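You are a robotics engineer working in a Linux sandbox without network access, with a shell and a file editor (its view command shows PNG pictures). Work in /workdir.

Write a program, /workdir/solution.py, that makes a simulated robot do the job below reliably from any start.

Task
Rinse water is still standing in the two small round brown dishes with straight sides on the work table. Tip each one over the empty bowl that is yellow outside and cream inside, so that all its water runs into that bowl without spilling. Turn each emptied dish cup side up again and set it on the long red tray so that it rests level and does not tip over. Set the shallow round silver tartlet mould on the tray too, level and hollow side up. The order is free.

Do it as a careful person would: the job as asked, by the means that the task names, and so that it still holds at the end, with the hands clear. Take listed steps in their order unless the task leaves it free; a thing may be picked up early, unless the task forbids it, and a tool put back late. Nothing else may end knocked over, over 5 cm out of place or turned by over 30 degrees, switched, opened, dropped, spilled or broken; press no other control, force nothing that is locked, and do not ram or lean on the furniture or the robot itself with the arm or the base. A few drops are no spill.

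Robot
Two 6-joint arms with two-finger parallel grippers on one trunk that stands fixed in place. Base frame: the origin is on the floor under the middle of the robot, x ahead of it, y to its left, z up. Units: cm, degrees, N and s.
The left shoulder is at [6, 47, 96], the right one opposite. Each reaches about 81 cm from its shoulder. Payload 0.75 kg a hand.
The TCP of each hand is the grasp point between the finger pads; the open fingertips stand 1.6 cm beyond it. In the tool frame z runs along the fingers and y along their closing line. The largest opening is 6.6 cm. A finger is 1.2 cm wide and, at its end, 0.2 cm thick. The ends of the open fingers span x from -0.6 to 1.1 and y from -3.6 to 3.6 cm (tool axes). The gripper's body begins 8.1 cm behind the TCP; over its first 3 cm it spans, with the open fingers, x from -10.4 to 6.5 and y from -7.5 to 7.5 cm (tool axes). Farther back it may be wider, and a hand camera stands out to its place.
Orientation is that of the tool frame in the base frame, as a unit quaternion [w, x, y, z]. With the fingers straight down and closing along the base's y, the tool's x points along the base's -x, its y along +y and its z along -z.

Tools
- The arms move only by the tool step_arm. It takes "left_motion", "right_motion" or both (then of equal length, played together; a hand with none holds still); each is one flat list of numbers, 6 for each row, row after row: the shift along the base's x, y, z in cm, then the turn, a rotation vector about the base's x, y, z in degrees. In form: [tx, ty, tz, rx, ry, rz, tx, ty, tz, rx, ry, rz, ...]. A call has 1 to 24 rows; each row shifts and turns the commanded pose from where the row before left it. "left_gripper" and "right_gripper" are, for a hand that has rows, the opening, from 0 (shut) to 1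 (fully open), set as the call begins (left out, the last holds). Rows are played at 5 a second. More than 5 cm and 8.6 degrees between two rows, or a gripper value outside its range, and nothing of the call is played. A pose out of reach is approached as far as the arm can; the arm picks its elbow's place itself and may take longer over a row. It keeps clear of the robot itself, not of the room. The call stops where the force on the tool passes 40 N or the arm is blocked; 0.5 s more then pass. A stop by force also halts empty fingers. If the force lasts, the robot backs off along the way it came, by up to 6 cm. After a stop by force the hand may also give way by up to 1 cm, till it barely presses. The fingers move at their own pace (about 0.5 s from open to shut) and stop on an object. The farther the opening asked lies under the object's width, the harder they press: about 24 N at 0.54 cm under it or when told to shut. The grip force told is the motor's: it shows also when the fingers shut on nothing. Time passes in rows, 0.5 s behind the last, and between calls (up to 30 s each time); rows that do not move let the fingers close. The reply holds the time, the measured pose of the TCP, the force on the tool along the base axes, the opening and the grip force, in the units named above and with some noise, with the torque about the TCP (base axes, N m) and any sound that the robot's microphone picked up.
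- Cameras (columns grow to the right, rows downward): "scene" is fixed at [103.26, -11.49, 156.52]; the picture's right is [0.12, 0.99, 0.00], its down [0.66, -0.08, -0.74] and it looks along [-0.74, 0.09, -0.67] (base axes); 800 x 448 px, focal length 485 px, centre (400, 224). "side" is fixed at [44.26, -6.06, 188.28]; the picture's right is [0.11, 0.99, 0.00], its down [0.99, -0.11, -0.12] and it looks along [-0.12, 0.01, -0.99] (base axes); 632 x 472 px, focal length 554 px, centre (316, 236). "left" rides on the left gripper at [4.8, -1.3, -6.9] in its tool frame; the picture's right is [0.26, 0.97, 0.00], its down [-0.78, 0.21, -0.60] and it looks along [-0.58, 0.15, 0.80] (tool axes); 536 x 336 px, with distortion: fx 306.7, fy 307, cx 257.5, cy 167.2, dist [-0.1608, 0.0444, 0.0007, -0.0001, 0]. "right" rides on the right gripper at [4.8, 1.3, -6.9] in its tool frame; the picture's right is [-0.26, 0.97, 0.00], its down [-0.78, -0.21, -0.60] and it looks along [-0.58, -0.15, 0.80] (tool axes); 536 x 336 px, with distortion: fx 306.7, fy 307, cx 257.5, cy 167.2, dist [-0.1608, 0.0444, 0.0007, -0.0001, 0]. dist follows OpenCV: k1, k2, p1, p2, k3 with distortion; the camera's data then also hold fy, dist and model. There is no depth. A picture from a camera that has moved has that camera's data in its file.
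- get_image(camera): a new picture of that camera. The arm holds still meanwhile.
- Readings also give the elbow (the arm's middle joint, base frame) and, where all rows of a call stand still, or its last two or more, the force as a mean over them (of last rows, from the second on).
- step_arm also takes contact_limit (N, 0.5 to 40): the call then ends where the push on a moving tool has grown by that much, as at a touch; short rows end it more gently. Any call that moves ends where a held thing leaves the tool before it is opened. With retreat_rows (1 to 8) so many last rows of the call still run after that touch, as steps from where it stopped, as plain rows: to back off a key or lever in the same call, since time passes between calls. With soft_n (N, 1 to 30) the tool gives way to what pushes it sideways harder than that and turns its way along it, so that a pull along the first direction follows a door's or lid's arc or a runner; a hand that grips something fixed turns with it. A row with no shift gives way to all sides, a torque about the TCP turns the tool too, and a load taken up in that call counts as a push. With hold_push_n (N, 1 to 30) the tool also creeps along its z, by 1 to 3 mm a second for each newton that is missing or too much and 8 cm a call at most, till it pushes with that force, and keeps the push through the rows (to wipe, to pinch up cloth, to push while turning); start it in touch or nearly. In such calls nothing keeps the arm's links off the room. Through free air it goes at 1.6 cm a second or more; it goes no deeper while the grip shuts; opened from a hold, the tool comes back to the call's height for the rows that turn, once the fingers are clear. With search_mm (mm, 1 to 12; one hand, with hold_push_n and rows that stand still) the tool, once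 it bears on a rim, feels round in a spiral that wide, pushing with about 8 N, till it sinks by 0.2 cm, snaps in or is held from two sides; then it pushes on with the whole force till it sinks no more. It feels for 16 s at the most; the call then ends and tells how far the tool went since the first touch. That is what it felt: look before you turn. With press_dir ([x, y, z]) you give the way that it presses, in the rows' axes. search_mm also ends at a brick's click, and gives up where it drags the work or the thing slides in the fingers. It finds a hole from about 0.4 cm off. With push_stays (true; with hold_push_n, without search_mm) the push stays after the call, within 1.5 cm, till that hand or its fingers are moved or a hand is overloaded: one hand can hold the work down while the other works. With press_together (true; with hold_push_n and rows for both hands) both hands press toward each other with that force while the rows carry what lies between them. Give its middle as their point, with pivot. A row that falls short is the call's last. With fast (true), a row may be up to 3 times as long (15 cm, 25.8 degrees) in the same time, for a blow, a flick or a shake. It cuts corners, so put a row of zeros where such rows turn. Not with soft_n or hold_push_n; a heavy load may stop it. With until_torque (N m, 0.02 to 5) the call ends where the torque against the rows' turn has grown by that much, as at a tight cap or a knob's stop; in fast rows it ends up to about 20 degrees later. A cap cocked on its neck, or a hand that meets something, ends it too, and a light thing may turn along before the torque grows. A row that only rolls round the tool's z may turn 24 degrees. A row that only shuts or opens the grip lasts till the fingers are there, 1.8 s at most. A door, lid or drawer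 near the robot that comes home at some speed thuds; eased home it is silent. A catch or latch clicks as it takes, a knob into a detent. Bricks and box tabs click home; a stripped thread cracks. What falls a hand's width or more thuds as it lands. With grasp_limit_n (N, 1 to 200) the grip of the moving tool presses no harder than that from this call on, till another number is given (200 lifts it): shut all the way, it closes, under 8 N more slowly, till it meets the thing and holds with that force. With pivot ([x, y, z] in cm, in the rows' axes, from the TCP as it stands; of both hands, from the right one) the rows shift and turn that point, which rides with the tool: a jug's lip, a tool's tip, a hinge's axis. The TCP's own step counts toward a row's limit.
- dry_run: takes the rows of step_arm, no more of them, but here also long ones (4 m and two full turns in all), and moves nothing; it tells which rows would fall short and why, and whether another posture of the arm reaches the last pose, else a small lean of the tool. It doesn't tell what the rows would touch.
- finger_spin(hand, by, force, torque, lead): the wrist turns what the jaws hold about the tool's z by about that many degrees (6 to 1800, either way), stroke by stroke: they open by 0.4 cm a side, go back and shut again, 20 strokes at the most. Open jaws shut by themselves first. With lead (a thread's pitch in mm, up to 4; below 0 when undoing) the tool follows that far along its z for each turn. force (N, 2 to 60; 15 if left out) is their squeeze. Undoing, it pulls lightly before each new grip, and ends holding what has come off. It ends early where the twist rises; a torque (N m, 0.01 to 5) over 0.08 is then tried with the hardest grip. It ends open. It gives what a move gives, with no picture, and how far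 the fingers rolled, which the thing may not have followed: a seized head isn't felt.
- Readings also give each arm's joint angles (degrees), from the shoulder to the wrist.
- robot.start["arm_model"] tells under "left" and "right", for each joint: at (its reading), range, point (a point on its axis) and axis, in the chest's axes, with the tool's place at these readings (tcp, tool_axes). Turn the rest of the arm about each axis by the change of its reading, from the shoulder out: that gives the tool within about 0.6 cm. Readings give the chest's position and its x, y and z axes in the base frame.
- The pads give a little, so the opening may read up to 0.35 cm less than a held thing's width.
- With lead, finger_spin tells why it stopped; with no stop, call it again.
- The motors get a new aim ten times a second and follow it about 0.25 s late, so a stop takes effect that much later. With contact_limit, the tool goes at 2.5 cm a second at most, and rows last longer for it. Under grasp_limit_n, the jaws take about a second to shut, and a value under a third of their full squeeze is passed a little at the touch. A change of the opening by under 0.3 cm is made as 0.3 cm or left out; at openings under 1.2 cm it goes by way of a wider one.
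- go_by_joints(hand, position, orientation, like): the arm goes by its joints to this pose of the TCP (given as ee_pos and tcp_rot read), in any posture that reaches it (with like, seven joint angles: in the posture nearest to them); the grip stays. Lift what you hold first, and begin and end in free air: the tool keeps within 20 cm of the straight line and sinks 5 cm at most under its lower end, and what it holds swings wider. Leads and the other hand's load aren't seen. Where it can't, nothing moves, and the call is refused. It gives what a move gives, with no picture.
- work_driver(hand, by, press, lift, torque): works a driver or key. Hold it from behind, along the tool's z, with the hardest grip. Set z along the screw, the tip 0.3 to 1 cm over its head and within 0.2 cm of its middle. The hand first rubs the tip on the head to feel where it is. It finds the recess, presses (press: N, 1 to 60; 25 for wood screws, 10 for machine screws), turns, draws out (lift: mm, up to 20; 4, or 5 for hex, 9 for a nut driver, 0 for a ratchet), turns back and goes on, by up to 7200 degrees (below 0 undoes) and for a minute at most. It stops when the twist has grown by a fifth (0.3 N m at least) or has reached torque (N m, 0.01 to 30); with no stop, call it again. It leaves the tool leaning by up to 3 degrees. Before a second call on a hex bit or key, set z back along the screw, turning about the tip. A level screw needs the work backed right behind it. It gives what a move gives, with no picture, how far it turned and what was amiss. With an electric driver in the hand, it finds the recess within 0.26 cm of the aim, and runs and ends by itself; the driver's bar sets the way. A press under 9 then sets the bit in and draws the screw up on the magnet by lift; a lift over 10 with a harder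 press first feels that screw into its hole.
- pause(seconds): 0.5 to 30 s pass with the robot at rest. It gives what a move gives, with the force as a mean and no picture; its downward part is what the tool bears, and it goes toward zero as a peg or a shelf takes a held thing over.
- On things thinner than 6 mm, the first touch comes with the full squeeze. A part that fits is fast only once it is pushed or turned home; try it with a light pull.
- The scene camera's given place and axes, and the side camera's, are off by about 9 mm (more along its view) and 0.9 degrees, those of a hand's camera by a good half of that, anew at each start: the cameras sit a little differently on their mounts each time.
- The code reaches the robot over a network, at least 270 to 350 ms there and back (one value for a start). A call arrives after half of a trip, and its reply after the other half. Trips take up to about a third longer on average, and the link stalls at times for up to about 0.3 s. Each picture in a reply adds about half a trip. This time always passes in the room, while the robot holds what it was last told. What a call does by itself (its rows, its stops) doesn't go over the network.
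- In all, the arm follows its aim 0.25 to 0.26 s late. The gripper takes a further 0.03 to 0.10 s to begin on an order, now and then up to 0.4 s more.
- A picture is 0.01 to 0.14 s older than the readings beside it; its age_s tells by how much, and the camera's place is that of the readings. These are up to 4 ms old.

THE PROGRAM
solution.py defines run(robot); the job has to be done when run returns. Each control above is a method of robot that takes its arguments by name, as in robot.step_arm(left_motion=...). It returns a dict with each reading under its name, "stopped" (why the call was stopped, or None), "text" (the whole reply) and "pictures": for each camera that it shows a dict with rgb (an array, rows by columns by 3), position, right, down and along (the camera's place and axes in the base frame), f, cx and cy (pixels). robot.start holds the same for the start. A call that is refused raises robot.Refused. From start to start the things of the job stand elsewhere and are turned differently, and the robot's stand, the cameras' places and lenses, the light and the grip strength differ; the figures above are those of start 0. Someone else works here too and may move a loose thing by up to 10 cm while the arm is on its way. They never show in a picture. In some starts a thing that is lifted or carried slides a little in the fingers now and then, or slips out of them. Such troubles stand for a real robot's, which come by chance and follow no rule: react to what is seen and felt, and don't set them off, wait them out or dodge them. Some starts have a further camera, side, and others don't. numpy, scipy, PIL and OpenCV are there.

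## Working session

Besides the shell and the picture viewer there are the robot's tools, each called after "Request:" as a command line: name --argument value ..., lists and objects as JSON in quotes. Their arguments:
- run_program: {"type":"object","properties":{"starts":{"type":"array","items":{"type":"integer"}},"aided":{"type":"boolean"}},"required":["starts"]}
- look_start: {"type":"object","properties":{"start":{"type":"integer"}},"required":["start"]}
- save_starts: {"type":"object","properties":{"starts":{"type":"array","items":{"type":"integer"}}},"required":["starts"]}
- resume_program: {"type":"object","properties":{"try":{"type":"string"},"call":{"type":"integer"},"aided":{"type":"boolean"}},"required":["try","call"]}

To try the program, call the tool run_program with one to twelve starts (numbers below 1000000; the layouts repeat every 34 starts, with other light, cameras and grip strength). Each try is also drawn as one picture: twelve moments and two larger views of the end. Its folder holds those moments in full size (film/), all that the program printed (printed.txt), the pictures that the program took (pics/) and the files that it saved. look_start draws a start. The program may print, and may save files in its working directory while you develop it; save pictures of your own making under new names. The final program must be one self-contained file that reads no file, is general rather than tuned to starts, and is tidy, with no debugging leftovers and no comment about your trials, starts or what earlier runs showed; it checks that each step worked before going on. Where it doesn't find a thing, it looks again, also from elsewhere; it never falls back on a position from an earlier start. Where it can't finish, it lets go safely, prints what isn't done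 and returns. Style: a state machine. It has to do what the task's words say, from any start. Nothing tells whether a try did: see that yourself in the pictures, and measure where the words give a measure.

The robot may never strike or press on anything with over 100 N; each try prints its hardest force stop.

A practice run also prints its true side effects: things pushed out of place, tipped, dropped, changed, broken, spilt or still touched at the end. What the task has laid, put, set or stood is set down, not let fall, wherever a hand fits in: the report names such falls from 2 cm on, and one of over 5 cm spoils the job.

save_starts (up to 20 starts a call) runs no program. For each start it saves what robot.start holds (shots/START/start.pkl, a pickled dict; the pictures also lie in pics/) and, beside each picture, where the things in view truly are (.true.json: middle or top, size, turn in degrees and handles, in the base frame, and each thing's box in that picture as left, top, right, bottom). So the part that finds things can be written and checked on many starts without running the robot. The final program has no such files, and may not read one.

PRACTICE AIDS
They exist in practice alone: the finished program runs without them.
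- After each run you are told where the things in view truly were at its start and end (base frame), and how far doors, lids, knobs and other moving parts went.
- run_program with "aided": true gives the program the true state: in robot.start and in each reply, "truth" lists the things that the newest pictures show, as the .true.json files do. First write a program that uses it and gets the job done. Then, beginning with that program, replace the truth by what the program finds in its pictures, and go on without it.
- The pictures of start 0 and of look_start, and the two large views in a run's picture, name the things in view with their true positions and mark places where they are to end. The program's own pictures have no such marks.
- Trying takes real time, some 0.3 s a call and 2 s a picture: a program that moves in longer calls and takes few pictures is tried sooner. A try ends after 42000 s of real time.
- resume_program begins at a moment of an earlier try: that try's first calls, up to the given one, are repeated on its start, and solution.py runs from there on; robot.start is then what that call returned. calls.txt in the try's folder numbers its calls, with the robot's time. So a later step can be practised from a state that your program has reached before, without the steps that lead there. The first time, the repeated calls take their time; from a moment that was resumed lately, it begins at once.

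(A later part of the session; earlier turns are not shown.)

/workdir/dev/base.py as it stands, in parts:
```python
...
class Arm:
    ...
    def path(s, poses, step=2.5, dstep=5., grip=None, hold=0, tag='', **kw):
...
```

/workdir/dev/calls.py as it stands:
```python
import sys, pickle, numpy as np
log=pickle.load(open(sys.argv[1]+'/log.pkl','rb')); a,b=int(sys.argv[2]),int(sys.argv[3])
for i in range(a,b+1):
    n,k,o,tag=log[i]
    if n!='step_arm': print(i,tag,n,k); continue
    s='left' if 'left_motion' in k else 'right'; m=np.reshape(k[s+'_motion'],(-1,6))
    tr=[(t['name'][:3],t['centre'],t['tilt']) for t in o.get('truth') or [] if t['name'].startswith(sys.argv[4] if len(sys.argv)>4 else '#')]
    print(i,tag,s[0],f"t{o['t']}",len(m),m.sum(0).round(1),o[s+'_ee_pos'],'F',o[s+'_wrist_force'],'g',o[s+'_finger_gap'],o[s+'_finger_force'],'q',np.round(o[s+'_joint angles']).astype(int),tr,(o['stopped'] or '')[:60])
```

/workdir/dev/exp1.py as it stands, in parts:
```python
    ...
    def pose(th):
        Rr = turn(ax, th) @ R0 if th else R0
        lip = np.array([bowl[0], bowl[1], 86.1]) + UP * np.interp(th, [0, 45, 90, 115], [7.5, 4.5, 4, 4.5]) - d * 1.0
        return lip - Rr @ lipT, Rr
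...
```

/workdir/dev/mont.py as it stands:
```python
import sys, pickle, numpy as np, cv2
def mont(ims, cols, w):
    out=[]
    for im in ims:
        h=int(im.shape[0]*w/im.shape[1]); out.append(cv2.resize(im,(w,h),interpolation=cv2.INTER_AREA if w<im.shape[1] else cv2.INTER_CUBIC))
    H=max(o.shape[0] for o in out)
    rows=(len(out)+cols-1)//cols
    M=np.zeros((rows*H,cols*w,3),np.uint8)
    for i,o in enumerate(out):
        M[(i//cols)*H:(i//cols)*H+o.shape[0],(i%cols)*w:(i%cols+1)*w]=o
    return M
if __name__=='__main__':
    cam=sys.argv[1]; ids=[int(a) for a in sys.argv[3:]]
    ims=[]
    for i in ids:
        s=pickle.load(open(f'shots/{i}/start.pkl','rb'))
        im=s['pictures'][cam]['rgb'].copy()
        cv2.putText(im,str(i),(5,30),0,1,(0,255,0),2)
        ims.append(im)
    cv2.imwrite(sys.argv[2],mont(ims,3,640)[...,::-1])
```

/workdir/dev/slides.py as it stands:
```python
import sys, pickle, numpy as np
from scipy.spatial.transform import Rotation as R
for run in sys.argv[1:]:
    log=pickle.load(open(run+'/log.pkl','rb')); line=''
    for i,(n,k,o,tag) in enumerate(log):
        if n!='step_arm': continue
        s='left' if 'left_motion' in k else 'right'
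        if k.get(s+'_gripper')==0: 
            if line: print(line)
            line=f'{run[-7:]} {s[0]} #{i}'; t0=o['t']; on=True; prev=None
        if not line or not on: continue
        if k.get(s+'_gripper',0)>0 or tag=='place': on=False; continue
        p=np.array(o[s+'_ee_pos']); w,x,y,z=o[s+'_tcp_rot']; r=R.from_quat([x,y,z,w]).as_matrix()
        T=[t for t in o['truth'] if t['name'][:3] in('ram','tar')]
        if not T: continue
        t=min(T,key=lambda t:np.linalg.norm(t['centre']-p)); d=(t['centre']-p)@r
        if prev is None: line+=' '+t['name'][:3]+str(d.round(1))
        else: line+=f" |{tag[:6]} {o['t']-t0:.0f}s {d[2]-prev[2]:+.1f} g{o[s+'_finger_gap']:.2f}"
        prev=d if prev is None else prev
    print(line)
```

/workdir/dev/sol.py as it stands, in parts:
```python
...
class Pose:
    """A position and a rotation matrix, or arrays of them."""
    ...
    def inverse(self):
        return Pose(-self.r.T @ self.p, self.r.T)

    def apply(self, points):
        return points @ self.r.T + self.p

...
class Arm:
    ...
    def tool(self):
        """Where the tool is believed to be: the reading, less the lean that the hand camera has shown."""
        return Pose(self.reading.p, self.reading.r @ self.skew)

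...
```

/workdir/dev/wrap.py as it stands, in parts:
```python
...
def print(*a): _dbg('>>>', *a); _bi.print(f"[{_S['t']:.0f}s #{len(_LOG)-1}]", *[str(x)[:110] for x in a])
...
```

```bash
cd /workdir; sed -n '1,/\[20[0-9]s/p' runs/010_start8/debug.txt | grep -v "near': False" | cut -c1-200 | head -130
```

```text
[0s #1] survey
    [('bowl', [35.0, -4.8], ''), ('mould', [44.5, 32.9], ''), ('dish', [43.1, -33.2], 'wet'), ('dish', [35.1, 16.3], 'wet')] [52.7 -1.1]
[0s #3] plan
    left mould grip y [ 0.91  0.   -0.42] z [-0.42  0.   -0.91]
[6s #4] approach
    measure #5 mould m 1.16 [45.8 32.4 81.4] moved [ 1.3 -0.5 -0.5] tilt 0.8 skew [ 0.1  1.3 -0.6] mount [-0.66 -0.21  0.6 ] 0.67 err [-0.2 -0.3 -0.5]
[9s #8] line_up
    fit_standing #9 m 0.30 d(tool) [-0.69 -0.75 -0.5 ] dtilt 0.3 tilt 0 gap 3.2 err [5.6 1.5 0.2] true [41.0, 31.0, 81.0] 0
      nudge [-1.76  1.86  7.08] -> z 90.31 lag [-0.63  0.08 -0.63] Fz -9.8
>>> line_up: the mould has left its place
[19s #11] recover
[22s #12] survey
    [('bowl', [36.2, -5.2], ''), ('mould', [40.8, 30.7], ''), ('dish', [44.3, -33.6], 'wet'), ('dish', [36.3, 15.9], 'wet')] [53.9 -1.4]
[22s #14] plan
    left mould grip y [-0.91  0.    0.42] z [-0.42  0.   -0.91]
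[22s #14] approach
    measure #15 mould m 0.96 [41.  31.4 81.6] moved [ 0.2  0.7 -0.3] tilt 1.2 skew [ 0.2 -0.7 -1.5] mount [-0.66 -0.21  0.6 ] 0.67 err [ 0.   0.4 -0.4]
[30s #18] line_up
    fit_standing #19 m 2.26 d(tool) [-0.29  0.34 -0.21] dtilt 1.0 tilt 1 gap 3.2 err [ 0.3  0.2 -0.1] true [41.0, 31.0, 81.0] 0
[36s #20] grasp
      nudge [ 1.51 -0.52 -1.76] -> z 82.62 lag [-0.54  0.46  0.36] Fz 4.8
      nudge [-0.  -0.  -0.3] -> z 82.39 lag [-0.47  0.42  0.43] Fz 5.5
      nudge [-0.  -0.  -0.3] -> z 82.21 lag [-0.33  0.31  0.55] Fz 5.3
      nudge [-0.  -0.  -0.3] -> z 82.02 lag [-0.29  0.35  0.66] Fz 8.3
      nudge [-0.  -0.  -0.3] -> z 82.01 lag [-0.25  0.36  0.95] Fz 19.8
    fit_pinched{'near': True} #26 m 2.30 d(tool) [ 0.38  0.22 -0.42] dtilt 5.3 tilt 4 gap 0.56 err [ 1.1  0.3 -0.6] true [40.5, 31.2, 81.0] 0
[46s #27] lift
      nudge [0.   0.   4.59] -> z 85.01 lag [-0.62  0.6  -0.64] Fz -10.8
    fit_pinched{'near': True} #28 m 2.29 d(tool) [ 0.29 -0.01 -0.05] dtilt 0.9 tilt 4 gap 0.53 err [ 1.1  0.4 -0.5] true [40.0, 31.7, 84.1] 1
[50s #29] over_tray
    fit_pinched{'near': True} #30 m 3.13 d(tool) [ 0.04 -0.04  0.  ] dtilt 0.2 tilt 2 gap 0.53 err [ 0.5 -0.4 -1. ] true [52.6, 17.1, 85.6] 5
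[53s #33] place
      nudge [ 0.55 -0.31 -1.7 ] -> z 84.40 lag [-0.57  0.38 -0.01] Fz 2.6
      nudge [-0.  -0.  -0.3] -> z 84.18 lag [-0.5   0.34  0.07] Fz 3.2
      nudge [-0.  -0.  -0.3] -> z 84.01 lag [-0.39  0.31  0.2 ] Fz 3.8
      nudge [-0.  -0.  -0.3] -> z 83.74 lag [-0.33  0.3   0.23] Fz 4.2
      nudge [-0.  -0.  -0.3] -> z 83.57 lag [-0.21  0.12  0.36] Fz 5.6
      nudge [-0.  -0.  -0.3] -> z 83.33 lag [-0.19  0.13  0.42] Fz 5.5
      nudge [-0.  -0.  -0.3] -> z 83.06 lag [-0.23  0.17  0.45] Fz 5.1
      nudge [-0.  -0.  -0.3] -> z 82.74 lag [-0.22  0.14  0.43] Fz 4.7
      nudge [-0.  -0.  -0.3] -> z 82.59 lag [-0.16  0.14  0.58] Fz 6.0
      nudge [-0.  -0.  -0.3] -> z 82.39 lag [-0.12  0.12  0.68] Fz 6.4
      nudge [-0.  -0.  -0.3] -> z 82.05 lag [-0.09  0.11  0.64] Fz 7.2
      nudge [-0.  -0.  -0.3] -> z 82.08 lag [-0.03  0.06  0.97] Fz 9.7
      nudge [-0.  -0.  -0.3] -> z 82.04 lag [0.06 0.03 1.23] Fz 13.5
      nudge [0.  0.  0.6] -> z 82.05 lag [0.04 0.03 0.64] Fz 5.1
      nudge [-1.07  1.19  7.46] -> z 87.33 lag [-0.45  0.24 -1.55] Fz -6.4
[83s #50] inspect
    measure #51 mould m 1.83 [53.  17.4 81.8] moved [-1.5  1.4 -0.5] tilt 0.7 skew [-1.1 -1.  -1.6] mount [-0.66 -0.21  0.6 ] 0.67 err [-0.2  0.3 -0.5]
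[85s #52] survey
    [('bowl', [36.3, -4.9], ''), ('mould', [53.0, 17.4], 'placed'), ('dish', [44.4, -33.3], 'wet'), ('dish', [36.5, 15.7], 'wet')] [53.4 -0.6]
[85s #54] plan
    left dish grip y [-1.    0.    0.07] z [-0.06  0.53 -0.85]
[85s #54] sight_bowl
    measure #55 bowl m 2.13 [36.  -4.8 85.7] moved [-0.2  0.1 -0.4] tilt 0.9 skew [ 0.4 -1.3 -2.4] mount [-0.66 -0.21  0.6 ] 0.67 err [ 0.   0.2 -0.4]
[92s #58] approach
    measure #59 dish m 1.73 [35.9 16.4 83.9] moved [-0.4  0.1 -0.3] tilt 0.3 skew [-0.1 -1.  -2.1] mount [-0.66 -0.21  0.6 ] 0.67 wet True err [-0.6  0.2 -0.3]
[98s #62] line_up
    fit_standing #63 m 1.97 d(tool) [-0.12  0.28  0.06] dtilt 0.3 tilt 0 gap 4.19 err [-0.4  0.1 -0.3] true [36.5, 16.2, 82.1] 0
[105s #64] grasp
   !! 64 stopped in row 9 (left hand): the force on the tool passed its limit at 40 N (the readings are from after the stop); the commanded pose is now the measured one ['stopped in row 9 (left hand):
>>> grasp: stopped in row 9 (left hand): the force on the tool passed its limit at 40 N (the readings are from after the stop); the commanded pose is now the measured one
[108s #65] recover
      nudge [-0.41  2.88  6.09] -> z 91.12 lag [ 0.08 -0.05 -0.57] Fz -5.4
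[117s #68] survey
    [('bowl', [36.0, -4.8], ''), ('mould', [53.0, 17.4], 'placed'), ('dish', [44.1, -33.2], 'wet'), ('dish', [37.7, 14.1], 'wet')] [53.1 -0.4]
[117s #70] plan
    left dish grip y [ 1.    0.   -0.07] z [-0.06 -0.53 -0.85]
[117s #70] approach
    measure #71 dish m 1.08 [38.5 13.6 84.4] moved [ 0.7 -0.5  0.2] tilt 1.3 skew [ 0.9  1.1 -2.8] mount [-0.66 -0.21  0.6 ] 0.67 wet True err [0.4 0.  0.2]
[125s #74] line_up
    fit_standing #75 m 2.01 d(tool) [-0.18  0.24  0.3 ] dtilt 1.2 tilt 1 gap 4.19 err [0.7 0.2 0. ] true [38.1, 13.6, 82.1] 0
[132s #76] grasp
      nudge [ 2.65 -0.35 -3.82] -> z 83.20 lag [-0.1   0.39  0.07] Fz 4.4
    fit_pinched{'near': True} #78 m 0.97 d(tool) [-0.04 -0.    0.73] dtilt 6.7 tilt 8 gap 0.73 err [ 0.5 -0.  -0.6] true [38.6, 14.0, 82.1] 0
[137s #79] lift
      nudge [0.   0.   3.91] -> z 85.39 lag [-0.34  0.64 -1.65] Fz -11.3
    fit_pinched{'near': True} #80 m 1.63 d(tool) [-0.15  0.1   0.39] dtilt 3.9 tilt 19 gap 0.66 err [ 0.8  0.2 -2.2] true [38.4, 14.3, 84.1] 4
[140s #81] over_bowl
    fit_pinched{'near': True} #82 m 1.96 d(tool) [0.47 0.3  0.75] dtilt 10.2 tilt 11 gap 0.66 err [ 0.  -0.9 -3.2] true [39.7, -0.4, 92.5] 21
[146s #85] pour
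    fit_pinched{'near': True} #86 m 2.01 d(tool) [0.53 0.23 0.51] dtilt 10.4 tilt 25 gap 0.66 err [ 0.6 -0.5 -3.7] true [39.6, -0.4, 91.6] 24
    fit_pinched{'near': True} #88 m 1.91 d(tool) [-0.14  0.22  0.17] dtilt 1.4 tilt 69 gap 0.66 err [ 3.1  0.3 -2.2] true [36.4, -2.2, 93.4] 48
    fit_pinched{'near': True} #91 m 1.65 d(tool) [ 0.08 -0.19 -0.12] dtilt 1.9 tilt 2 gap 0.63 err [-0.3 -1.7 -3.3] true [39.8, 0.1, 93.9] 41
[169s #92] over_tray
    fit_pinched{'near': True} #93 m 1.47 d(tool) [-0.02 -0.04  0.01] dtilt 0.4 tilt 1 gap 0.66 err [ 0.  -2.  -3.2] true [53.1, 4.0, 88.5] 41
[173s #96] place
      nudge [ 0.29 -0.14 -1.7 ] -> z 86.39 lag [-0.26  0.18 -0.77] Fz 4.0
      nudge [-0.  -0.  -0.3] -> z 86.13 lag [-0.21  0.2  -0.73] Fz 4.7
      nudge [-0.  -0.  -0.3] -> z 85.80 lag [-0.21  0.2  -0.76] Fz 4.8
      nudge [-0.  -0.  -0.3] -> z 85.48 lag [-0.22  0.21 -0.78] Fz 5.6
      nudge [-0.  -0.  -0.3] -> z 85.17 lag [-0.19  0.22 -0.79] Fz 4.5
      nudge [-0.  -0.  -0.3] -> z 84.94 lag [-0.18  0.22 -0.72] Fz 4.6
      nudge [-0.  -0.  -0.3] -> z 84.65 lag [-0.17  0.24 -0.71] Fz 4.7
      nudge [-0.  -0.  -0.3] -> z 84.60 lag [-0.12  0.22 -0.46] Fz 8.0
      nudge [-0.  -0.  -0.3] -> z 84.57 lag [-0.08  0.19 -0.19] Fz 8.3
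      nudge [0.  0.  0.6] -> z 84.55 lag [-0.07  0.19 -0.81] Fz 3.0
      nudge [-0.81  4.8   2.98] -> z 85.97 lag [-0.07  0.13 -2.37] Fz -8.1
[196s #109] inspect
>>> inspect: the dish is not where it was seen
[203s #113] recover
```

```bash
cd /workdir; export OMP_NUM_THREADS=1 OPENBLAS_NUM_THREADS=1; cat dev/fitview.py; python dev/fitview.py runs/010_start8 view/f.jpg 59 93; python dev/calls.py runs/010_start8 62 66 ram | cut -c1-330
```

```text
import sys, pickle, numpy as np, cv2
sys.path.insert(0,'dev')
from mont import mont
from sol import *
run=sys.argv[1]
log=pickle.load(open(run+'/log.pkl','rb')); fits=pickle.load(open(run+'/fits.pkl','rb'))
a,b=(int(sys.argv[3]),int(sys.argv[4])) if len(sys.argv)>3 else (0,999)
SH={'dish':DISH,'mould':MOULD,'bowl':BOWL}
ims=[]
for f in fits:
    if not a<=f['call']<=b: continue
    pic=log[f['call']][2]['pictures'][f['side']]
    v=View(pic); v.origin,v.axes=f['origin'],f['axes']
    im=cv2.resize(v.rgb,None,fx=2,fy=2,interpolation=cv2.INTER_CUBIC)
    pose=Pose(*f['pose']); sh=SH[f['shape']]
    pts,_,_=outline(sh,pose.inverse().apply(v.origin))
    for u in v.project(pose.apply(pts)): cv2.circle(im,tuple(np.int32(u*2+0.5)),2,(0,255,0),-1)
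    tt=f['truth']['tilt'] if f['truth'] else ''
    cv2.putText(im,f"{f['call']} {f['state']} m{f['match']:.2f} t{pose.tilt:.0f}/{tt} g{f['gap']}",(5,40),0,1.3,(0,255,255),3); ims.append(im)
cv2.imwrite(sys.argv[2],mont(ims,3,640)[...,::-1])
62 line_up l t104.6 8 [-3.  -6.  -4.2 -0.3  0.6  0. ] [31.76, 18.9, 87.08] F [-1.5, 2.5, 4.4] g 4.19 0.1 q [ 35   6   0 128  47  33 -95] [('ram', [36.5, 16.2, 82.1], 0), ('ram', [44.3, -33.8, 82.1], 0)] 
63 line_up get_image {'camera': 'left'}
64 grasp l t107.9 9 [ 0.6 -2.8 -4.2 -0.   0.   0. ] [33.11, 15.67, 85.6] F [-1.0, -1.3, 1.7] g 3.0 0.1 q [  38   12    0  125   56   28 -103] [('ram', [38.1, 13.6, 82.1], 0), ('ram', [44.3, -33.8, 82.1], 0)] stopped in row 9 (left hand): the force on the tool passed i
65 recover l t109.9 5 [0. 0. 0. 0. 0. 0.] [33.11, 15.68, 85.61] F [1.3, -2.8, 0.4] g 3.0 0.1 q [  38   12    0  125   56   28 -103] [('ram', [38.1, 13.6, 82.1], 0), ('ram', [44.3, -33.8, 82.1], 0)] 
66 recover l t112.4 8 [-0.4  2.9  6.1 -0.   0.   0. ] [32.78, 18.5, 91.12] F [7.9, -8.8, -5.4] g 3.0 0.1 q [ 34   2   0 125  44  37 -91] [('ram', [38.1, 13.6, 82.1], 0), ('ram', [44.3, -33.8, 82.1], 0)] 
```

View /workdir/view/f.jpg

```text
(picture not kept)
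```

```bash
cd /workdir; export OMP_NUM_THREADS=1 OPENBLAS_NUM_THREADS=1
cat > dev/held.py <<'EOF'
import sys, pickle, numpy as np
sys.path.insert(0,'dev')
from sol import *
for run in sys.argv[1:]:
    fits=pickle.load(open(run+'/fits.pkl','rb')); line=''; last=-1
    for f in fits:
        if f['kind']!='fit_pinched' or f['call']==last or not f['truth']: continue
        last=f['call']; tool=Pose(*f['tool']); pose=Pose(*f['pose']); h={'dish':4.2,'mould':1.9}[f['shape']]
        d=tool.inverse().apply(np.array(f['truth']['centre'])); e=tool.inverse().apply(pose.p-h/2*pose.axis)
        if f['state']=='grasp':
            if line: print(line)
            d0=d; line=f"{run[-7:]:>7} {f['side'][0]} {f['shape'][:4]} #{f['call']} {d.round(1)}"
        line+=f" |{f['state'][-4:]} {np.linalg.norm(d-d0):.1f} e{np.linalg.norm(e-d):.1f} t{pose.tilt:.0f}/{f['truth']['tilt']} m{f['match']:.1f}"
    print(line)
EOF
python dev/held.py runs/010_start*
```

```text
start12 l moul #28 [0.5 3.4 2.4] |rasp 0.0 e1.1 t4/0 m2.3 |lift 0.2 e0.9 t3/3 m2.6 |tray 0.3 e0.8 t3/4 m3.3
start12 l dish #66 [0.7 3.1 0.9] |rasp 0.0 e0.7 t5/6 m1.8 |lift 0.2 e0.5 t4/4 m1.8 |bowl 0.3 e0.8 t1/1 m1.7 |pour 0.1 e0.6 t19/17 m1.8 |pour 0.8 e0.7 t67/66 m2.1 |pour 0.3 e0.8 t3/0 m1.7 |tray 0.2 e0.7 t2/1 m1.6
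start12 r dish #112 [ 0.5 -3.5  1.1] |rasp 0.0 e0.2 t2/1 m1.9 |lift 0.2 e0.2 t3/3 m2.1 |bowl 0.3 e0.2 t1/1 m2.3 |pour 0.5 e0.2 t19/19 m2.3 |pour 0.8 e0.6 t69/69 m2.0 |pour 0.3 e0.4 t1/2 m2.2 |tray 0.4 e0.3 t3/4 m2.3
start15 l moul #26 [-0.2 -3.1  2.3] |rasp 0.0 e1.5 t8/3 m1.9 |lift 0.1 e1.6 t8/2 m1.9 |tray 0.3 e1.6 t1/7 m2.3
start15 r dish #71 [ 0.9 -3.4  0.7] |rasp 0.0 e0.6 t3/1 m1.7 |lift 0.3 e0.4 t2/5 m1.6 |bowl 0.4 e0.3 t4/6 m2.0 |pour 0.4 e0.3 t18/21 m2.0 |pour 0.5 e0.9 t72/71 m1.8 |pour 0.5 e0.9 t7/1 m1.2 |tray 0.6 e0.4 t3/4 m1.9
start15 r dish #115 [-0.1 -3.4  0.7] |rasp 0.0 e0.5 t1/3 m1.2 |lift 0.1 e0.6 t4/2 m1.2 |bowl 0.4 e0.5 t1/3 m1.3 |pour 0.4 e0.6 t21/15 m1.1 |pour 0.4 e1.3 t68/70 m1.2 |pour 0.3 e1.1 t2/7 m1.1 |tray 0.3 e1.0 t4/8 m1.3
start19 l moul #16 [0.7 3.6 2.5] |rasp 0.0 e1.0 t3/0 m2.4 |lift 0.1 e1.1 t2/1 m2.4 |tray 0.7 e1.0 t6/8 m3.1
start19 r dish #53 [ 1.  -3.   0.9] |rasp 0.0 e0.8 t2/0 m1.8 |lift 0.1 e0.8 t1/2 m1.8 |bowl 0.1 e0.7 t2/3 m1.4 |pour 0.1 e0.6 t19/20 m1.6 |pour 0.4 e0.4 t68/69 m2.2 |pour 0.3 e0.4 t2/2 m1.7 |tray 0.1 e0.5 t1/2 m1.9
start19 r dish #93 [ 0.6 -3.5  1.2] |rasp 0.0 e0.3 t1/0 m1.9 |lift 0.2 e0.3 t2/1 m1.7 |bowl 0.4 e0.5 t1/1 m1.8 |pour 0.3 e0.4 t19/19 m2.1 |pour 0.3 e0.4 t68/69 m2.0 |pour 0.3 e0.3 t1/1 m1.9 |tray 0.3 e0.4 t2/2 m1.9
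start24 l moul #15 [ 0.1 -3.9  2.8] |rasp 0.0 e0.8 t4/0 m1.8 |lift 0.3 e0.7 t3/3 m1.9 |tray 1.1 e0.9 t1/5 m2.7
start24 r dish #56 [ 0.5 -3.8  0.9] |rasp 0.0 e0.4 t2/3 m1.9 |lift 0.1 e0.4 t1/2 m2.0 |bowl 0.1 e0.4 t3/3 m2.1 |pour 0.2 e0.3 t19/20 m2.1 |pour 0.8 e0.7 t69/70 m2.2 |pour 0.2 e0.5 t1/2 m2.2 |tray 0.2 e0.2 t2/3 m2.0
start24 r dish #109 [0.8 3.3 1.1] |rasp 0.0 e0.5 t1/1 m1.8 |lift 0.1 e0.5 t3/3 m1.8 |bowl 0.5 e1.1 t1/2 m1.6 |pour 0.5 e1.3 t18/18 m1.5 |pour 0.6 e1.1 t64/65 m1.6 |pour 0.3 e0.8 t3/6 m1.7 |tray 0.4 e0.7 t1/4 m1.7
start27 l moul #22 [1.1 3.4 2.5] |rasp 0.0 e1.1 t3/0 m2.7 |lift 0.3 e0.9 t4/5 m2.6 |tray 0.4 e1.0 t2/4 m3.4
start27 r dish #58 [ 1.5 -3.8  1. ] |rasp 0.0 e0.7 t1/1 m1.9 |lift 0.3 e0.7 t3/4 m2.0 |bowl 0.3 e0.7 t2/5 m2.2 |pour 0.5 e0.5 t20/22 m2.2 |pour 1.4 e1.4 t68/71 m1.9 |pour 0.3 e0.7 t2/5 m1.9 |tray 0.5 e0.4 t2/5 m2.1
start27 r dish #98 [ 0.6 -4.2  1.4] |rasp 0.0 e0.5 t1/1 m1.9 |lift 0.1 e0.6 t2/2 m2.0 |bowl 0.4 e0.7 t1/2 m2.0 |pour 0.5 e0.3 t19/20 m2.0 |pour 1.6 e1.1 t69/69 m2.0 |pour 0.3 e0.7 t1/1 m2.3 |tray 0.3 e0.5 t2/2 m2.1
start31 l moul #14 [-1.1 -2.7  1.9] |rasp 0.0 e2.2 t4/2 m2.0 |lift 0.2 e2.3 t3/2 m1.8 |tray 1.4 e2.1 t1/6 m2.4
start31 l dish #62 [ 2.2 -4.4 -0. ] |rasp 0.0 e2.0 t1/2 m1.1 |lift 0.4 e1.5 t3/2 m0.8 |bowl 2.1 e2.7 t4/21 m2.0 |pour 2.3 e2.8 t17/21 m2.0 |pour 3.5 e4.1 t67/54 m2.2 |pour 2.1 e2.5 t1/23 m2.0 |tray 2.0 e3.0 t6/23 m1.6
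start31 l dish #110 [ 0.7 -4.1  0.3] |rasp 0.0 e1.0 t1/1 m1.6 |lift 0.0 e1.2 t1/3 m1.7 |tray 0.4 e1.6 t2/7 m1.7
start31 r dish #147 [ 1.1 -4.7  1.1] |rasp 0.0 e1.1 t1/1 m1.0 |lift 0.2 e1.1 t0/3 m0.9 |bowl 0.6 e2.3 t2/5 m0.8 |pour 0.7 e2.2 t24/18 m1.4 |pour 2.5 e3.2 t72/61 m1.1 |pour 0.6 e2.2 t2/9 m0.8 |tray 0.8 e2.6 t5/6 m0.9
start33 l moul #13 [ 0.2 -3.1  2.5] |rasp 0.0 e1.4 t6/0 m2.0 |lift 0.2 e1.4 t3/3 m2.1 |tray 0.7 e1.2 t2/7 m2.9
start33 l dish #50 [1.2 2.8 0.6] |rasp 0.0 e1.1 t2/1 m1.4 |lift 0.1 e1.0 t2/2 m1.2 |bowl 0.5 e0.9 t2/1 m1.4 |pour 0.5 e0.8 t17/16 m1.5 |pour 0.8 e0.4 t66/65 m2.1 |pour 0.5 e0.7 t2/1 m1.7 |tray 0.8 e0.5 t1/0 m1.4
start33 r dish #95 [ 0.7 -2.8  1.4] |rasp 0.0 e1.0 t2/2 m1.9 |lift 0.1 e0.9 t0/1 m1.9 |bowl 0.7 e1.2 t1/2 m1.5 |pour 0.2 e0.7 t19/19 m2.0 |pour 1.5 e1.5 t68/68 m2.4 |pour 0.7 e0.9 t1/1 m2.1 |tray 0.4 e0.8 t3/2 m1.8
_start4 l moul #13 [ 1.3 -4.   2.6] |rasp 0.0 e1.4 t4/3 m1.5 |lift 0.2 e1.4 t1/4 m1.5 |tray 1.1 e1.1 t2/4 m2.3
_start4 l dish #46 [0.6 4.7 1.3] |rasp 0.0 e1.1 t1/0 m1.7 |lift 0.2 e1.1 t3/2 m1.9 |bowl 0.7 e0.9 t0/2 m1.8 |pour 0.8 e0.7 t19/20 m1.7 |pour 1.8 e0.6 t68/71 m2.1 |pour 0.7 e1.1 t2/2 m1.5 |tray 1.2 e0.6 t2/2 m2.0
_start4 r dish #90 [ 0.6 -2.7  0.8] |rasp 0.0 e1.3 t3/3 m1.3 |lift 0.1 e1.5 t9/3 m1.6 |bowl 0.3 e1.5 t3/10 m1.5 |pour 0.5 e1.7 t25/14 m1.3 |pour 1.4 e1.6 t70/55 m1.0 |pour 0.3 e0.9 t3/6 m1.2 |tray 0.6 e0.8 t3/9 m1.3
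_start5 l moul #18 [ 0.5 -3.8  2.1] |rasp 0.0 e1.1 t11/12 m1.5 |lift 0.1 e1.3 t10/11 m1.6 |tray 1.0 e1.1 t8/10 m2.6
_start5 l dish #51 [0.6 3.8 1.4] |rasp 0.0 e0.2 t1/0 m1.8 |lift 0.2 e0.2 t3/3 m1.8
_start5 l dish #66 [0.6 3.7 1.3] |rasp 0.0 e0.1 t0/0 m1.6 |lift 0.1 e0.2 t2/1 m1.8 |bowl 0.5 e0.4 t2/2 m2.0 |pour 0.5 e0.5 t18/19 m2.0 |pour 0.5 e0.3 t69/69 m1.9 |pour 0.5 e0.4 t2/3 m1.9 |tray 0.5 e0.4 t1/2 m1.6
_start5 r dish #108 [ 1.  -3.2  0.7] |rasp 0.0 e0.9 t2/3 m1.4 |lift 0.1 e1.0 t2/3 m1.4 |bowl 0.4 e0.8 t1/4 m1.4 |pour 0.5 e0.8 t21/16 m1.5 |pour 0.6 e1.2 t67/62 m1.3 |pour 0.5 e0.9 t4/4 m1.4 |tray 0.6 e0.6 t4/7 m1.5 |tray 0.5 e0.7 t2/2 m1.4 |tray 0.5 e0.6 t2/2 m1.5 |tray 0.5 e0.6 t1/2 m1.4 |over 0.6 e0.6 t3/2 m1.4
_start5 r dish #158 [1.  3.2 0.9] |rasp 0.0 e0.8 t1/0 m0.8 |lift 0.0 e0.7 t4/2 m0.8 |tray 0.3 e0.3 t4/2 m1.1
_start6 l moul #15 [ 0.3 -3.   3. ] |rasp 0.0 e1.2 t7/2 m2.2 |lift 0.3 e1.2 t5/2 m2.2 |tray 0.2 e1.2 t0/3 m3.0
_start6 r dish #54 [ 1.4 -4.4  1.2] |rasp 0.0 e1.1 t2/1 m1.6 |lift 0.1 e1.0 t4/3 m1.8 |bowl 0.1 e1.0 t2/3 m1.6 |pour 0.6 e1.0 t19/22 m1.5 |pour 1.4 e1.2 t68/72 m1.3 |pour 0.2 e1.3 t2/5 m1.7 |tray 0.9 e1.1 t7/3 m1.2
_start6 r dish #94 [ 1.  -4.7  1.3] |rasp 0.0 e1.0 t1/0 m2.0 |lift 0.2 e1.0 t7/2 m1.8 |bowl 1.1 e1.2 t4/2 m1.9 |pour 1.2 e1.0 t19/22 m1.8 |pour 1.6 e0.7 t68/71 m2.1 |pour 1.2 e1.3 t3/4 m1.8 |tray 1.3 e0.7 t2/4 m2.1
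_start7 l moul #15 [ 0.6 -3.4  2.6] |rasp 0.0 e1.2 t8/2 m2.1 |lift 0.1 e1.3 t7/1 m2.1 |tray 0.0 e1.2 t1/7 m2.7
_start7 l dish #56 [0.8 3.4 1.2] |rasp 0.0 e0.4 t1/0 m1.4 |lift 0.1 e0.4 t1/2 m1.4 |bowl 0.1 e0.2 t1/1 m1.7 |pour 0.1 e0.1 t17/16 m1.9 |pour 0.1 e0.3 t69/67 m2.2 |pour 0.1 e0.2 t1/1 m1.7 |tray 0.2 e0.2 t0/1 m1.6
_start7 r dish #104 [0.4 2.7 0.7] |rasp 0.0 e1.1 t2/0 m1.1 |lift 0.4 e0.9 t3/3 m1.4 |bowl 0.2 e1.0 t2/1 m1.5 |pour 0.7 e0.8 t17/18 m1.4 |pour 1.9 e1.6 t64/68 m1.6 |pour 0.4 e1.2 t7/3 m1.2 |tray 0.6 e1.2 t3/9 m1.2
_start8 l moul #26 [0.7 3.  2.3] |rasp 0.0 e1.3 t4/0 m2.3 |lift 0.2 e1.2 t4/1 m2.3 |tray 0.6 e1.2 t2/5 m3.1
_start8 l dish #78 [ 1.  -3.6  0.9] |rasp 0.0 e0.8 t8/0 m1.0 |lift 0.1 e2.3 t19/4 m1.6 |bowl 0.9 e3.3 t11/21 m2.0 |pour 0.9 e3.8 t25/24 m2.0 |pour 0.7 e3.8 t69/48 m1.9 |pour 0.9 e3.7 t2/41 m1.7 |tray 0.9 e3.8 t1/41 m1.5
_start8 l dish #126 [0.6 3.3 0.9] |rasp 0.0 e0.6 t1/1 m1.4 |lift 0.1 e0.5 t5/4 m1.5 |tray 0.2 e0.4 t2/3 m1.5
_start8 r dish #162 [ 0.  -3.   1.1] |rasp 0.0 e0.8 t1/2 m1.8 |lift 0.2 e0.7 t2/3 m1.8 |bowl 0.2 e0.8 t1/1 m1.9 |pour 0.4 e0.5 t19/17 m1.8 |pour 1.1 e0.7 t67/66 m2.1 |pour 0.3 e0.6 t2/3 m1.9 |tray 0.3 e0.4 t2/2 m2.0
```

```bash
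cd /workdir; export OMP_NUM_THREADS=1 OPENBLAS_NUM_THREADS=1; sed -i "s/    if not a<=f\['call'\]<=b: continue/    if not a<=f['call']<=b or (ims and f['call']==last): continue\n    last=f['call']/" dev/fitview.py; python dev/fitview.py runs/010_start31 view/f.jpg 0 100; grep -v "near': False\|nudge \[-0.  -0.  -0.3" runs/010_start31/debug.txt | cut -c1-200 | sed -n 1,75p
```

```text
>>> (side camera hidden)
[0s #1] survey
    [('mould', [54.7, 44.1], ''), ('bowl', [41.6, 0.3], ''), ('dish', [42.8, -31.5], 'wet'), ('dish', [42.3, 18.1], 'wet')] [59.1  3.7]
[0s #2] plan
    left mould grip y [ 0.91  0.   -0.42] z [-0.42  0.   -0.91]
[5s #3] approach
    measure #4 mould m 1.81 [54.1 44.2 80.7] moved [-0.6  0.1 -1.2] tilt 0.6 skew [ 0.9 -0.5  0.2] mount [ 0.28 -0.12  0.16] 0.61 err [-0.4 -0.2 -1.2]
[9s #6] line_up
    fit_standing #7 m 2.28 d(tool) [ 0.56 -1.02  0.36] dtilt 1.1 tilt 1 gap 3.21 err [ 0.3 -1.3 -1.1] true [54.5, 44.4, 81.0] 0
      nudge [ 1.41 -1.18 -0.17] -> z 83.23 lag [-0.68  0.1   0.22] Fz 3.9
    fit_standing #9 m 2.06 d(tool) [-0.15  0.2  -0.16] dtilt 1.4 tilt 1 gap 3.21 err [ 0.2 -1.  -1.1] true [54.5, 44.4, 81.0] 0
[17s #10] grasp
      nudge [ 0.44 -0.08 -1.52] -> z 81.70 lag [-0.74  0.12  0.21] Fz 5.4
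    fit_pinched{'near': True} #14 m 1.96 d(tool) [-0.56  0.16  0.19] dtilt 2.8 tilt 4 gap 0.16 err [ 0.9 -1.5 -1.4] true [54.5, 45.4, 81.1] 2
[24s #15] lift
      nudge [0.   0.   4.57] -> z 84.10 lag [-0.94 -0.02 -1.36] Fz -9.7
    fit_pinched{'near': True} #16 m 1.84 d(tool) [-0.1   0.06  0.1 ] dtilt 2.2 tilt 3 gap 0.16 err [ 0.9 -1.3 -1.6] true [53.8, 45.2, 83.5] 2
[27s #17] over_tray
    fit_pinched{'near': True} #18 m 2.43 d(tool) [-0.    0.03  0.07] dtilt 0.9 tilt 1 gap 0.16 err [ 0.6 -0.1 -2. ] true [57.4, 22.0, 86.7] 6
[31s #20] place
      nudge [ 0.44 -0.36 -1.7 ] -> z 85.19 lag [-0.58  0.42 -0.02] Fz 2.9
      nudge [0.  0.  0.6] -> z 81.77 lag [ 0.12 -0.09  0.76] Fz 5.4
      nudge [-1.24  1.15  7.64] -> z 86.94 lag [-0.45  0.08 -1.71] Fz -5.0
[65s #41] inspect
    measure #44 mould m 2.54 [57.1 22.6 81.4] moved [-2.1  1.7 -0.9] tilt 0.3 skew [ 3.7  1.4 -0.3] mount [ 0.28 -0.12  0.16] 0.61 err [-0.   0.5 -0.9]
[70s #45] survey
    [('mould', [57.1, 22.6], 'placed'), ('bowl', [41.2, 0.4], ''), ('dish', [42.2, -31.4], 'wet'), ('dish', [41.7, 18.2], 'wet')] [58.5  3.8]
[70s #46] plan
    left dish grip y [-1.    0.    0.07] z [-0.06  0.53 -0.85]
[70s #46] sight_bowl
>>> sight_bowl: the bowl is not where it was seen
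[80s #50] recover
[84s #51] survey
    [('mould', [57.1, 22.6], 'placed'), ('bowl', [41.2, 0.4], ''), ('dish', [42.2, -31.4], 'wet'), ('dish', [41.7, 18.2], 'wet')] [58.5  4. ]
[84s #52] plan
    left dish grip y [ 1.    0.   -0.07] z [-0.06 -0.53 -0.85]
[84s #52] sight_bowl
    measure #53 bowl m 0.46 [41.2  1.  84.6] moved [ 0.1  0.5 -1.5] tilt 1.9 skew [ 3.6 -2.  -0.1] mount [ 0.28 -0.12  0.16] 0.61 err [ 0.2  1.  -1.5]
[91s #55] approach
    measure #56 dish m 0.43 [43.4 19.5 84.5] moved [1.6 1.1 0.3] tilt 1.8 skew [ 4.7  1.  -0.9] mount [ 0.28 -0.12  0.16] 0.61 wet False err [1.4 1.4 0.3]
[96s #58] line_up
    fit_standing #59 m 1.87 d(tool) [0.06 0.2  0.19] dtilt 2.2 tilt 2 gap 4.16 err [1.5 1.6 0.1] true [42.0, 18.1, 82.1] 0
[102s #60] grasp
      nudge [ 2.64  0.25 -4.32] -> z 83.13 lag [-0.6   0.27  0.43] Fz 5.2
    fit_pinched{'near': True} #62 m 1.07 d(tool) [-0.34  0.08 -0.31] dtilt 0.5 tilt 1 gap 0.84 err [1.7 1.1 0.2] true [41.7, 18.9, 82.3] 2
[107s #63] lift
      nudge [0.   0.   4.19] -> z 85.49 lag [-0.81  0.55 -1.4 ] Fz -11.4
    fit_pinched{'near': True} #64 m 0.79 d(tool) [-0.2   0.08 -0.41] dtilt 3.2 tilt 3 gap 0.84 err [ 1.2  1.  -0. ] true [41.7, 19.2, 84.8] 2
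[110s #65] over_bowl
    fit_pinched{'near': True} #66 m 1.99 d(tool) [-0.44  0.19  0.45] dtilt 3.3 tilt 4 gap 0.84 err [-0.1 -2.3 -1.4] true [44.3, 6.1, 90.9] 21
[116s #68] pour
    fit_pinched{'near': True} #69 m 1.99 d(tool) [-0.11  0.1   0.18] dtilt 0.2 tilt 17 gap 0.84 err [ 0.1 -1.9 -2.1] true [44.3, 6.4, 89.6] 21
    fit_pinched{'near': True} #71 m 2.19 d(tool) [0.06 0.02 0.07] dtilt 0.3 tilt 67 gap 0.81 err [ 3.5  0.8 -2. ] true [40.3, 3.2, 92.6] 54
    fit_pinched{'near': True} #74 m 2.00 d(tool) [-0.1  -0.11 -0.18] dtilt 0.8 tilt 1 gap 0.81 err [-0.3 -2.2 -1.2] true [44.3, 6.5, 90.9] 23
[138s #75] over_tray
    fit_pinched{'near': True} #76 m 1.59 d(tool) [ 0.43 -0.13  0.14] dtilt 5.9 tilt 6 gap 0.81 err [ 0.4 -2.4 -1.7] true [58.0, 13.4, 86.9] 23
[142s #78] place
      nudge [ 0.37 -0.07 -1.7 ] -> z 85.54 lag [-0.76  0.14 -0.43] Fz 4.8
      nudge [0.  0.  0.6] -> z 84.87 lag [-0.51  0.13 -0.2 ] Fz 2.3
      nudge [-2.37  4.08  4.28] -> z 87.30 lag [-0.6   0.04 -2.04] Fz -9.8
[159s #88] inspect
>>> inspect: the dish is not where it was seen
[166s #92] recover
[173s #93] survey
    [('mould', [57.1, 22.6], 'placed'), ('bowl', [41.2, 1.0], ''), ('dish', [43.1, -30.6], 'wet'), ('dish', [58.5, 15.8], '')] [59.4  4.8]
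[173s #94] plan
    left dish grip y [-1.    0.    0.07] z [-0.06  0.37 -0.92]
[173s #94] approach
    measure #95 dish m 0.51 [58.2 15.7 83.7] moved [-0.3 -0.1 -0.5] tilt 2.0 skew [ 2.9 -2.1 -0.5] mount [ 0.28 -0.12  0.16] 0.61 wet False err [-0.1  0.7 -0.9]
[179s #97] line_up
    fit_standing #98 m 2.32 d(tool) [-0.37  0.41 -0.12] dtilt 1.5 tilt 2 gap 4.21 err [ 0.3  0.9 -0.6] true [58.3, 15.0, 82.5] 0
[185s #99] grasp
      nudge [ 2.62 -1.2  -3.54] -> z 85.61 lag [-0.28 -0.24  2.62] Fz 16.8
      nudge [-2.05  0.86  9.17] -> z 89.76 lag [-0.58  0.48 -2.4 ] Fz -5.6
>>> grasp: a finger has met the dish's rim
```

View /workdir/view/f.jpg

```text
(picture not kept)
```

```bash
cd /workdir; export OMP_NUM_THREADS=1 OPENBLAS_NUM_THREADS=1; python dev/held.py runs/009_start* 2>&1 | cut -c1-260 | head -5;  python dev/slides.py runs/009_start* | sed 's/ g0\.[0-9]*//g; s/over_//g' | cut -c1-250
```

```text
_start1 l moul #14 [-0.9 -3.3  2.6] |rasp 0.0 e1.2 t4/2 m2.0 |lift 0.2 e1.0 t2/2 m2.1 |tray 0.5 e1.0 t3/4 m2.8
_start1 r dish #56 [ 0.6 -2.8  1.2] |rasp 0.0 e1.0 t2/2 m2.0 |lift 0.1 e0.8 t0/0 m2.2 |bowl 0.6 e0.9 t1/1 m2.2 |pour 0.6 e0.7 t23/20 m2.1 |pour 1.0 e0.3 t69/67 m2.4 |pour 1.2 e0.4 t111/109 m2.1 |pour 0.6 e0.9 t2/1 m2.3 |tray 0.5 e0.7 t1/1 m2.0
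_start1 l dish #107 [1.  4.1 1.2] |rasp 0.0 e0.8 t0/1 m1.7 |lift 0.1 e0.8 t2/1 m1.7 |bowl 0.2 e0.7 t2/2 m1.8 |pour 0.7 e0.9 t22/22 m1.6 |pour 2.0 e1.9 t69/71 m1.8 |pour 2.6 e2.5 t111/111 m2.1 |pour 0.1 e0.7 t8/8 m2.0 |tray 0.5 e0.6 t2/4 m1.9
_start2 l moul #15 [ 0.5 -2.4  2.6] |rasp 0.0 e1.2 t6/1 m2.1 |lift 0.3 e1.1 t5/1 m2.0 |tray 1.3 e1.4 t1/4 m2.8
_start2 r dish #60 [ 0.6 -3.1  0.2] |rasp 0.0 e1.2 t4/5 m1.8
_start1 l #13 tar[-0.9 -3.4  2.6] |lift 3s -0.0 |t 8s +0.1
_start1 r #55 ram[ 0.6 -2.7  1.2] |lift 3s +0.1 |b 9s +0.0 |pour 13s +0.1 |pour 19s +0.5 |pour 25s +0.5 |pour 31s +0.0 |t 35s -0.0
_start1 l #106 ram[1.3 3.9 1.4] |lift 3s +0.1 |b 8s +0.0 |pour 12s -0.3 |pour 18s -0.9 |pour 24s -0.8 |pour 29s +0.1 |t 34s -0.0
_start2 l #14 tar[ 0.5 -2.4  2.6] |lift 3s -0.0 |t 8s -0.3
_start2 r #59 ram[ 0.7 -3.   0.4] |lift 4s +3.9 |recove 5s +3.9
_start2 r #77 ram[ 1.5 -3.   1. ] |lift 3s +0.0 |b 9s -0.1 |pour 14s +0.4 |pour 20s +1.3 |pour 26s +1.3 |pour 32s -0.0 |t 36s -0.0
_start2 l #145 tar[-2.6  3.7  3.5] |recove 2s -0.0
_start2 l #191 ram[1.  3.3 1. ] |lift 3s -0.0 |b 9s +0.0 |pour 14s +0.1 |pour 20s +0.5 |pour 26s +0.7 |pour 32s -0.0 |t 37s -0.1
_start3 r #57 ram[-0.1 -2.9  1.6] |lift 3s +0.1 |b 8s +0.3 |pour 12s +0.9 |pour 18s +1.6 |pour 25s +1.4 |pour 30s +0.4 |t 35s +0.6
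_start3 l #105 ram[0.7 2.7 1.5] |lift 3s +0.0 |b 9s -0.2 |pour 14s -0.2 |pour 20s +0.1 |pour 26s +0.0 |pour 32s -0.3 |t 37s -0.1
_start3 l #146 tar[ 1.1 -3.9  3.3] |lift 3s +0.1 |t 8s -0.0
_start4 r #58 ram[-0.1 -3.   1.2] |lift 3s -0.0 |b 9s +0.1 |pour 14s +0.4 |pour 20s +0.6 |pour 21s +0.7 |pour 28s +0.8 |pour 33s +0.1 |t 37s +0.3
_start4 l #108 ram[0.9 4.7 1.4] |lift 3s +0.0 |b 9s -0.0 |pour 13s -0.2 |pour 19s -0.8 |pour 25s -0.8 |pour 31s -0.1 |t 35s -0.0 |t 39s -0.1
_start4 l #153 tar[1.2 3.7 3. ] |lift 3s +0.1 |t 9s -0.2
_start5 l #13 tar[1.2 3.4 2.7] |lift 3s +0.0 |t 8s +0.1
_start5 l #56 ram[1.1 3.6 1.4] |lift 3s +0.1 |b 8s +0.2 |pour 13s +0.1 |pour 19s -0.0 |pour 25s -0.1 |pour 31s +0.1 |t 36s +0.3
_start5 r #104 ram[ 0.2 -3.3  1. ] |lift 3s +0.0 |b 6s +8.4 |recove 8s +8.4
_start5 r #123 ram[ 0.6 -3.2  1.3] |lift 3s -0.0 |b 10s +0.1 |pour 15s +0.2 |pour 21s +0.1 |pour 27s +0.2 |pour 33s +0.2 |t 38s +0.4
_start6 r #58 ram[ 1.8 -4.4  1.5] |lift 3s +0.1 |b 8s +0.1 |pour 12s -0.1 |pour 18s -0.5 |pour 24s -0.6 |pour 30s +0.1 |t 35s +0.2
_start6 r #101 ram[ 1.1 -4.8  1.4] |lift 3s +0.1 |b 8s +0.2 |pour 13s -0.0 |pour 19s -0.4 |pour 25s -0.6 |pour 30s +0.2 |t 35s +0.3
_start7 l #29 tar[ 1.2 -3.3  2.4] |lift 3s +0.1 |t 7s +0.5
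_start7 r #71 ram[0.1 3.2 0.9] |lift 3s +0.1 |b 9s +0.1 |b 11s +0.2 |pour 15s +0.5 |pour 21s +1.3 |pour 22s +1.2 |pour 28s +1.3 |pour 30s +1.4 |recove 32s +1.4 |recove 37s +0.2 |recove 38s +0.1 |recove 40s +0.1 |recove 42s +0.1 |recove 43s +0.1 |reco
_start7 r #115 ram[0.2 3.1 0.5] |lift 3s +0.1 |t 8s +0.2
_start7 l #156 ram[1.  3.4 1.4] |lift 3s +2.1 |b 9s +2.1 |pour 13s +2.1 |pour 20s +2.1 |pour 26s +1.9 |pour 31s +2.1 |t 36s +1.4 |t 39s +1.4
_start9 l #13 tar[ 1.7 -2.9  3.1] |lift 3s +0.2 |t 7s -0.1
_start9 r #53 ram[ 1.2 -2.5  1.1] |lift 3s +0.1 |b 9s -0.1 |pour 13s -0.1 |pour 19s -0.0 |pour 25s +0.0 |pour 31s -0.0 |t 35s -0.1
_start9 l #103 ram[0.3 2.3 1.1] |lift 3s -0.1 |b 9s -0.0 |b 11s +0.1 |pour 16s +0.3 |pour 22s +1.2 |pour 28s +1.2 |pour 33s -0.0 |t 38s +0.1
```

```bash
cd /workdir; export OMP_NUM_THREADS=1 OPENBLAS_NUM_THREADS=1; python dev/calls.py runs/009_start7 153 162 ram | cut -c1-300; cat > /tmp/v.py <<'EOF'
import sys,pickle,cv2,numpy as np
sys.path.insert(0,'/workdir/dev')
from mont import mont
log=pickle.load(open('runs/009_start7/log.pkl','rb')); ims=[]
for i in range(152,190):
    n,k,o,tag=log[i]
    if n=='get_image' and k['camera']=='left':
        im=cv2.resize(o['pictures']['left']['rgb'][...,:3],None,fx=2,fy=2); cv2.putText(im,f'{i} {tag} g{o["left_finger_gap"]}',(5,40),0,1.3,(0,255,255),3); ims.append(im)
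cv2.imwrite('view/f.jpg',mont(ims[:9],3,536)[...,::-1])
EOF
python /tmp/v.py
```

```text
153 grasp l t271.7 7 [ 2.3 -1.1 -2.9 -0.   0.  -0. ] [40.05, 14.81, 83.92] F [-6.5, 8.5, 5.4] g 2.96 0.0 q [ 52  21   0 114 -50  26  71] [('ram', [41.6, 18.5, 82.1], 0), ('ram', [58.0, -12.5, 82.5], 0)] 
154 grasp get_image {'camera': 'left'}
155 grasp l t273.8 3 [ 0.5  0.  -0.3 -0.   0.  -0. ] [40.53, 14.88, 83.63] F [-8.9, 9.4, 4.7] g 2.96 0.0 q [ 51  22   0 113 -50  26  71] [('ram', [41.6, 18.5, 82.1], 0), ('ram', [58.0, -12.5, 82.5], 0)] 
156 grasp l t275.8 5 [0. 0. 0. 0. 0. 0.] [40.61, 14.82, 83.61] F [-7.6, 6.8, 4.6] g 0.76 32.8 q [ 51  22   0 113 -49  25  70] [('ram', [41.8, 18.1, 82.1], 0), ('ram', [58.0, -12.5, 82.5], 0)] 
157 grasp get_image {'camera': 'left'}
158 lift l t278.9 8 [ 0.   0.   4.5 -0.   0.   0. ] [40.35, 15.04, 86.13] F [-0.7, 0.8, -12.5] g 0.52 33.1 q [ 51  19   0 111 -40  30  59] [('ram', [41.9, 18.5, 82.4], 4), ('ram', [58.0, -12.5, 82.5], 0)] 
159 lift get_image {'camera': 'left'}
160 over_bowl l t284.8 22 [ -6.5 -24.7   6.4   3.5  -1.8 -21. ] [34.38, -9.7, 93.75] F [-9.2, 28.0, -6.0] g 0.52 33.2 q [ 70  43   0  53 -25  60  34] [('ram', [37.3, -7.0, 90.3], 1), ('ram', [58.0, -12.5, 82.5], 0)] 
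161 over_bowl get_image {'camera': 'left'}
162 over_bowl get_image {'camera': 'side'}Traceback (most recent call last):
  File "/tmp/v.py", line 8, in <module>
    im=cv2.resize(o['pictures']['left']['rgb'][...,:3],None,fx=2,fy=2); cv2.putText(im,f'{i} {tag} g{o["left_finger_gap"]}',(5,40),0,1.3,(0,255,255),3); ims.append(im)
                                                                                                     ~^^^^^^^^^^^^^^^^^^^
KeyError: 'left_finger_gap'
```

View /workdir/view/f.jpg

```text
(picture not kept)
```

```bash
cd /workdir; sed -i 's/ g{o\["left_finger_gap"\]}//' /tmp/v.py; python /tmp/v.py && python -c "
import cv2; im=cv2.imread('view/f.jpg'); cv2.imwrite('view/f.jpg',cv2.resize(im,None,fx=.7,fy=.7,interpolation=cv2.INTER_AREA))"
```

```text
(no output)
```

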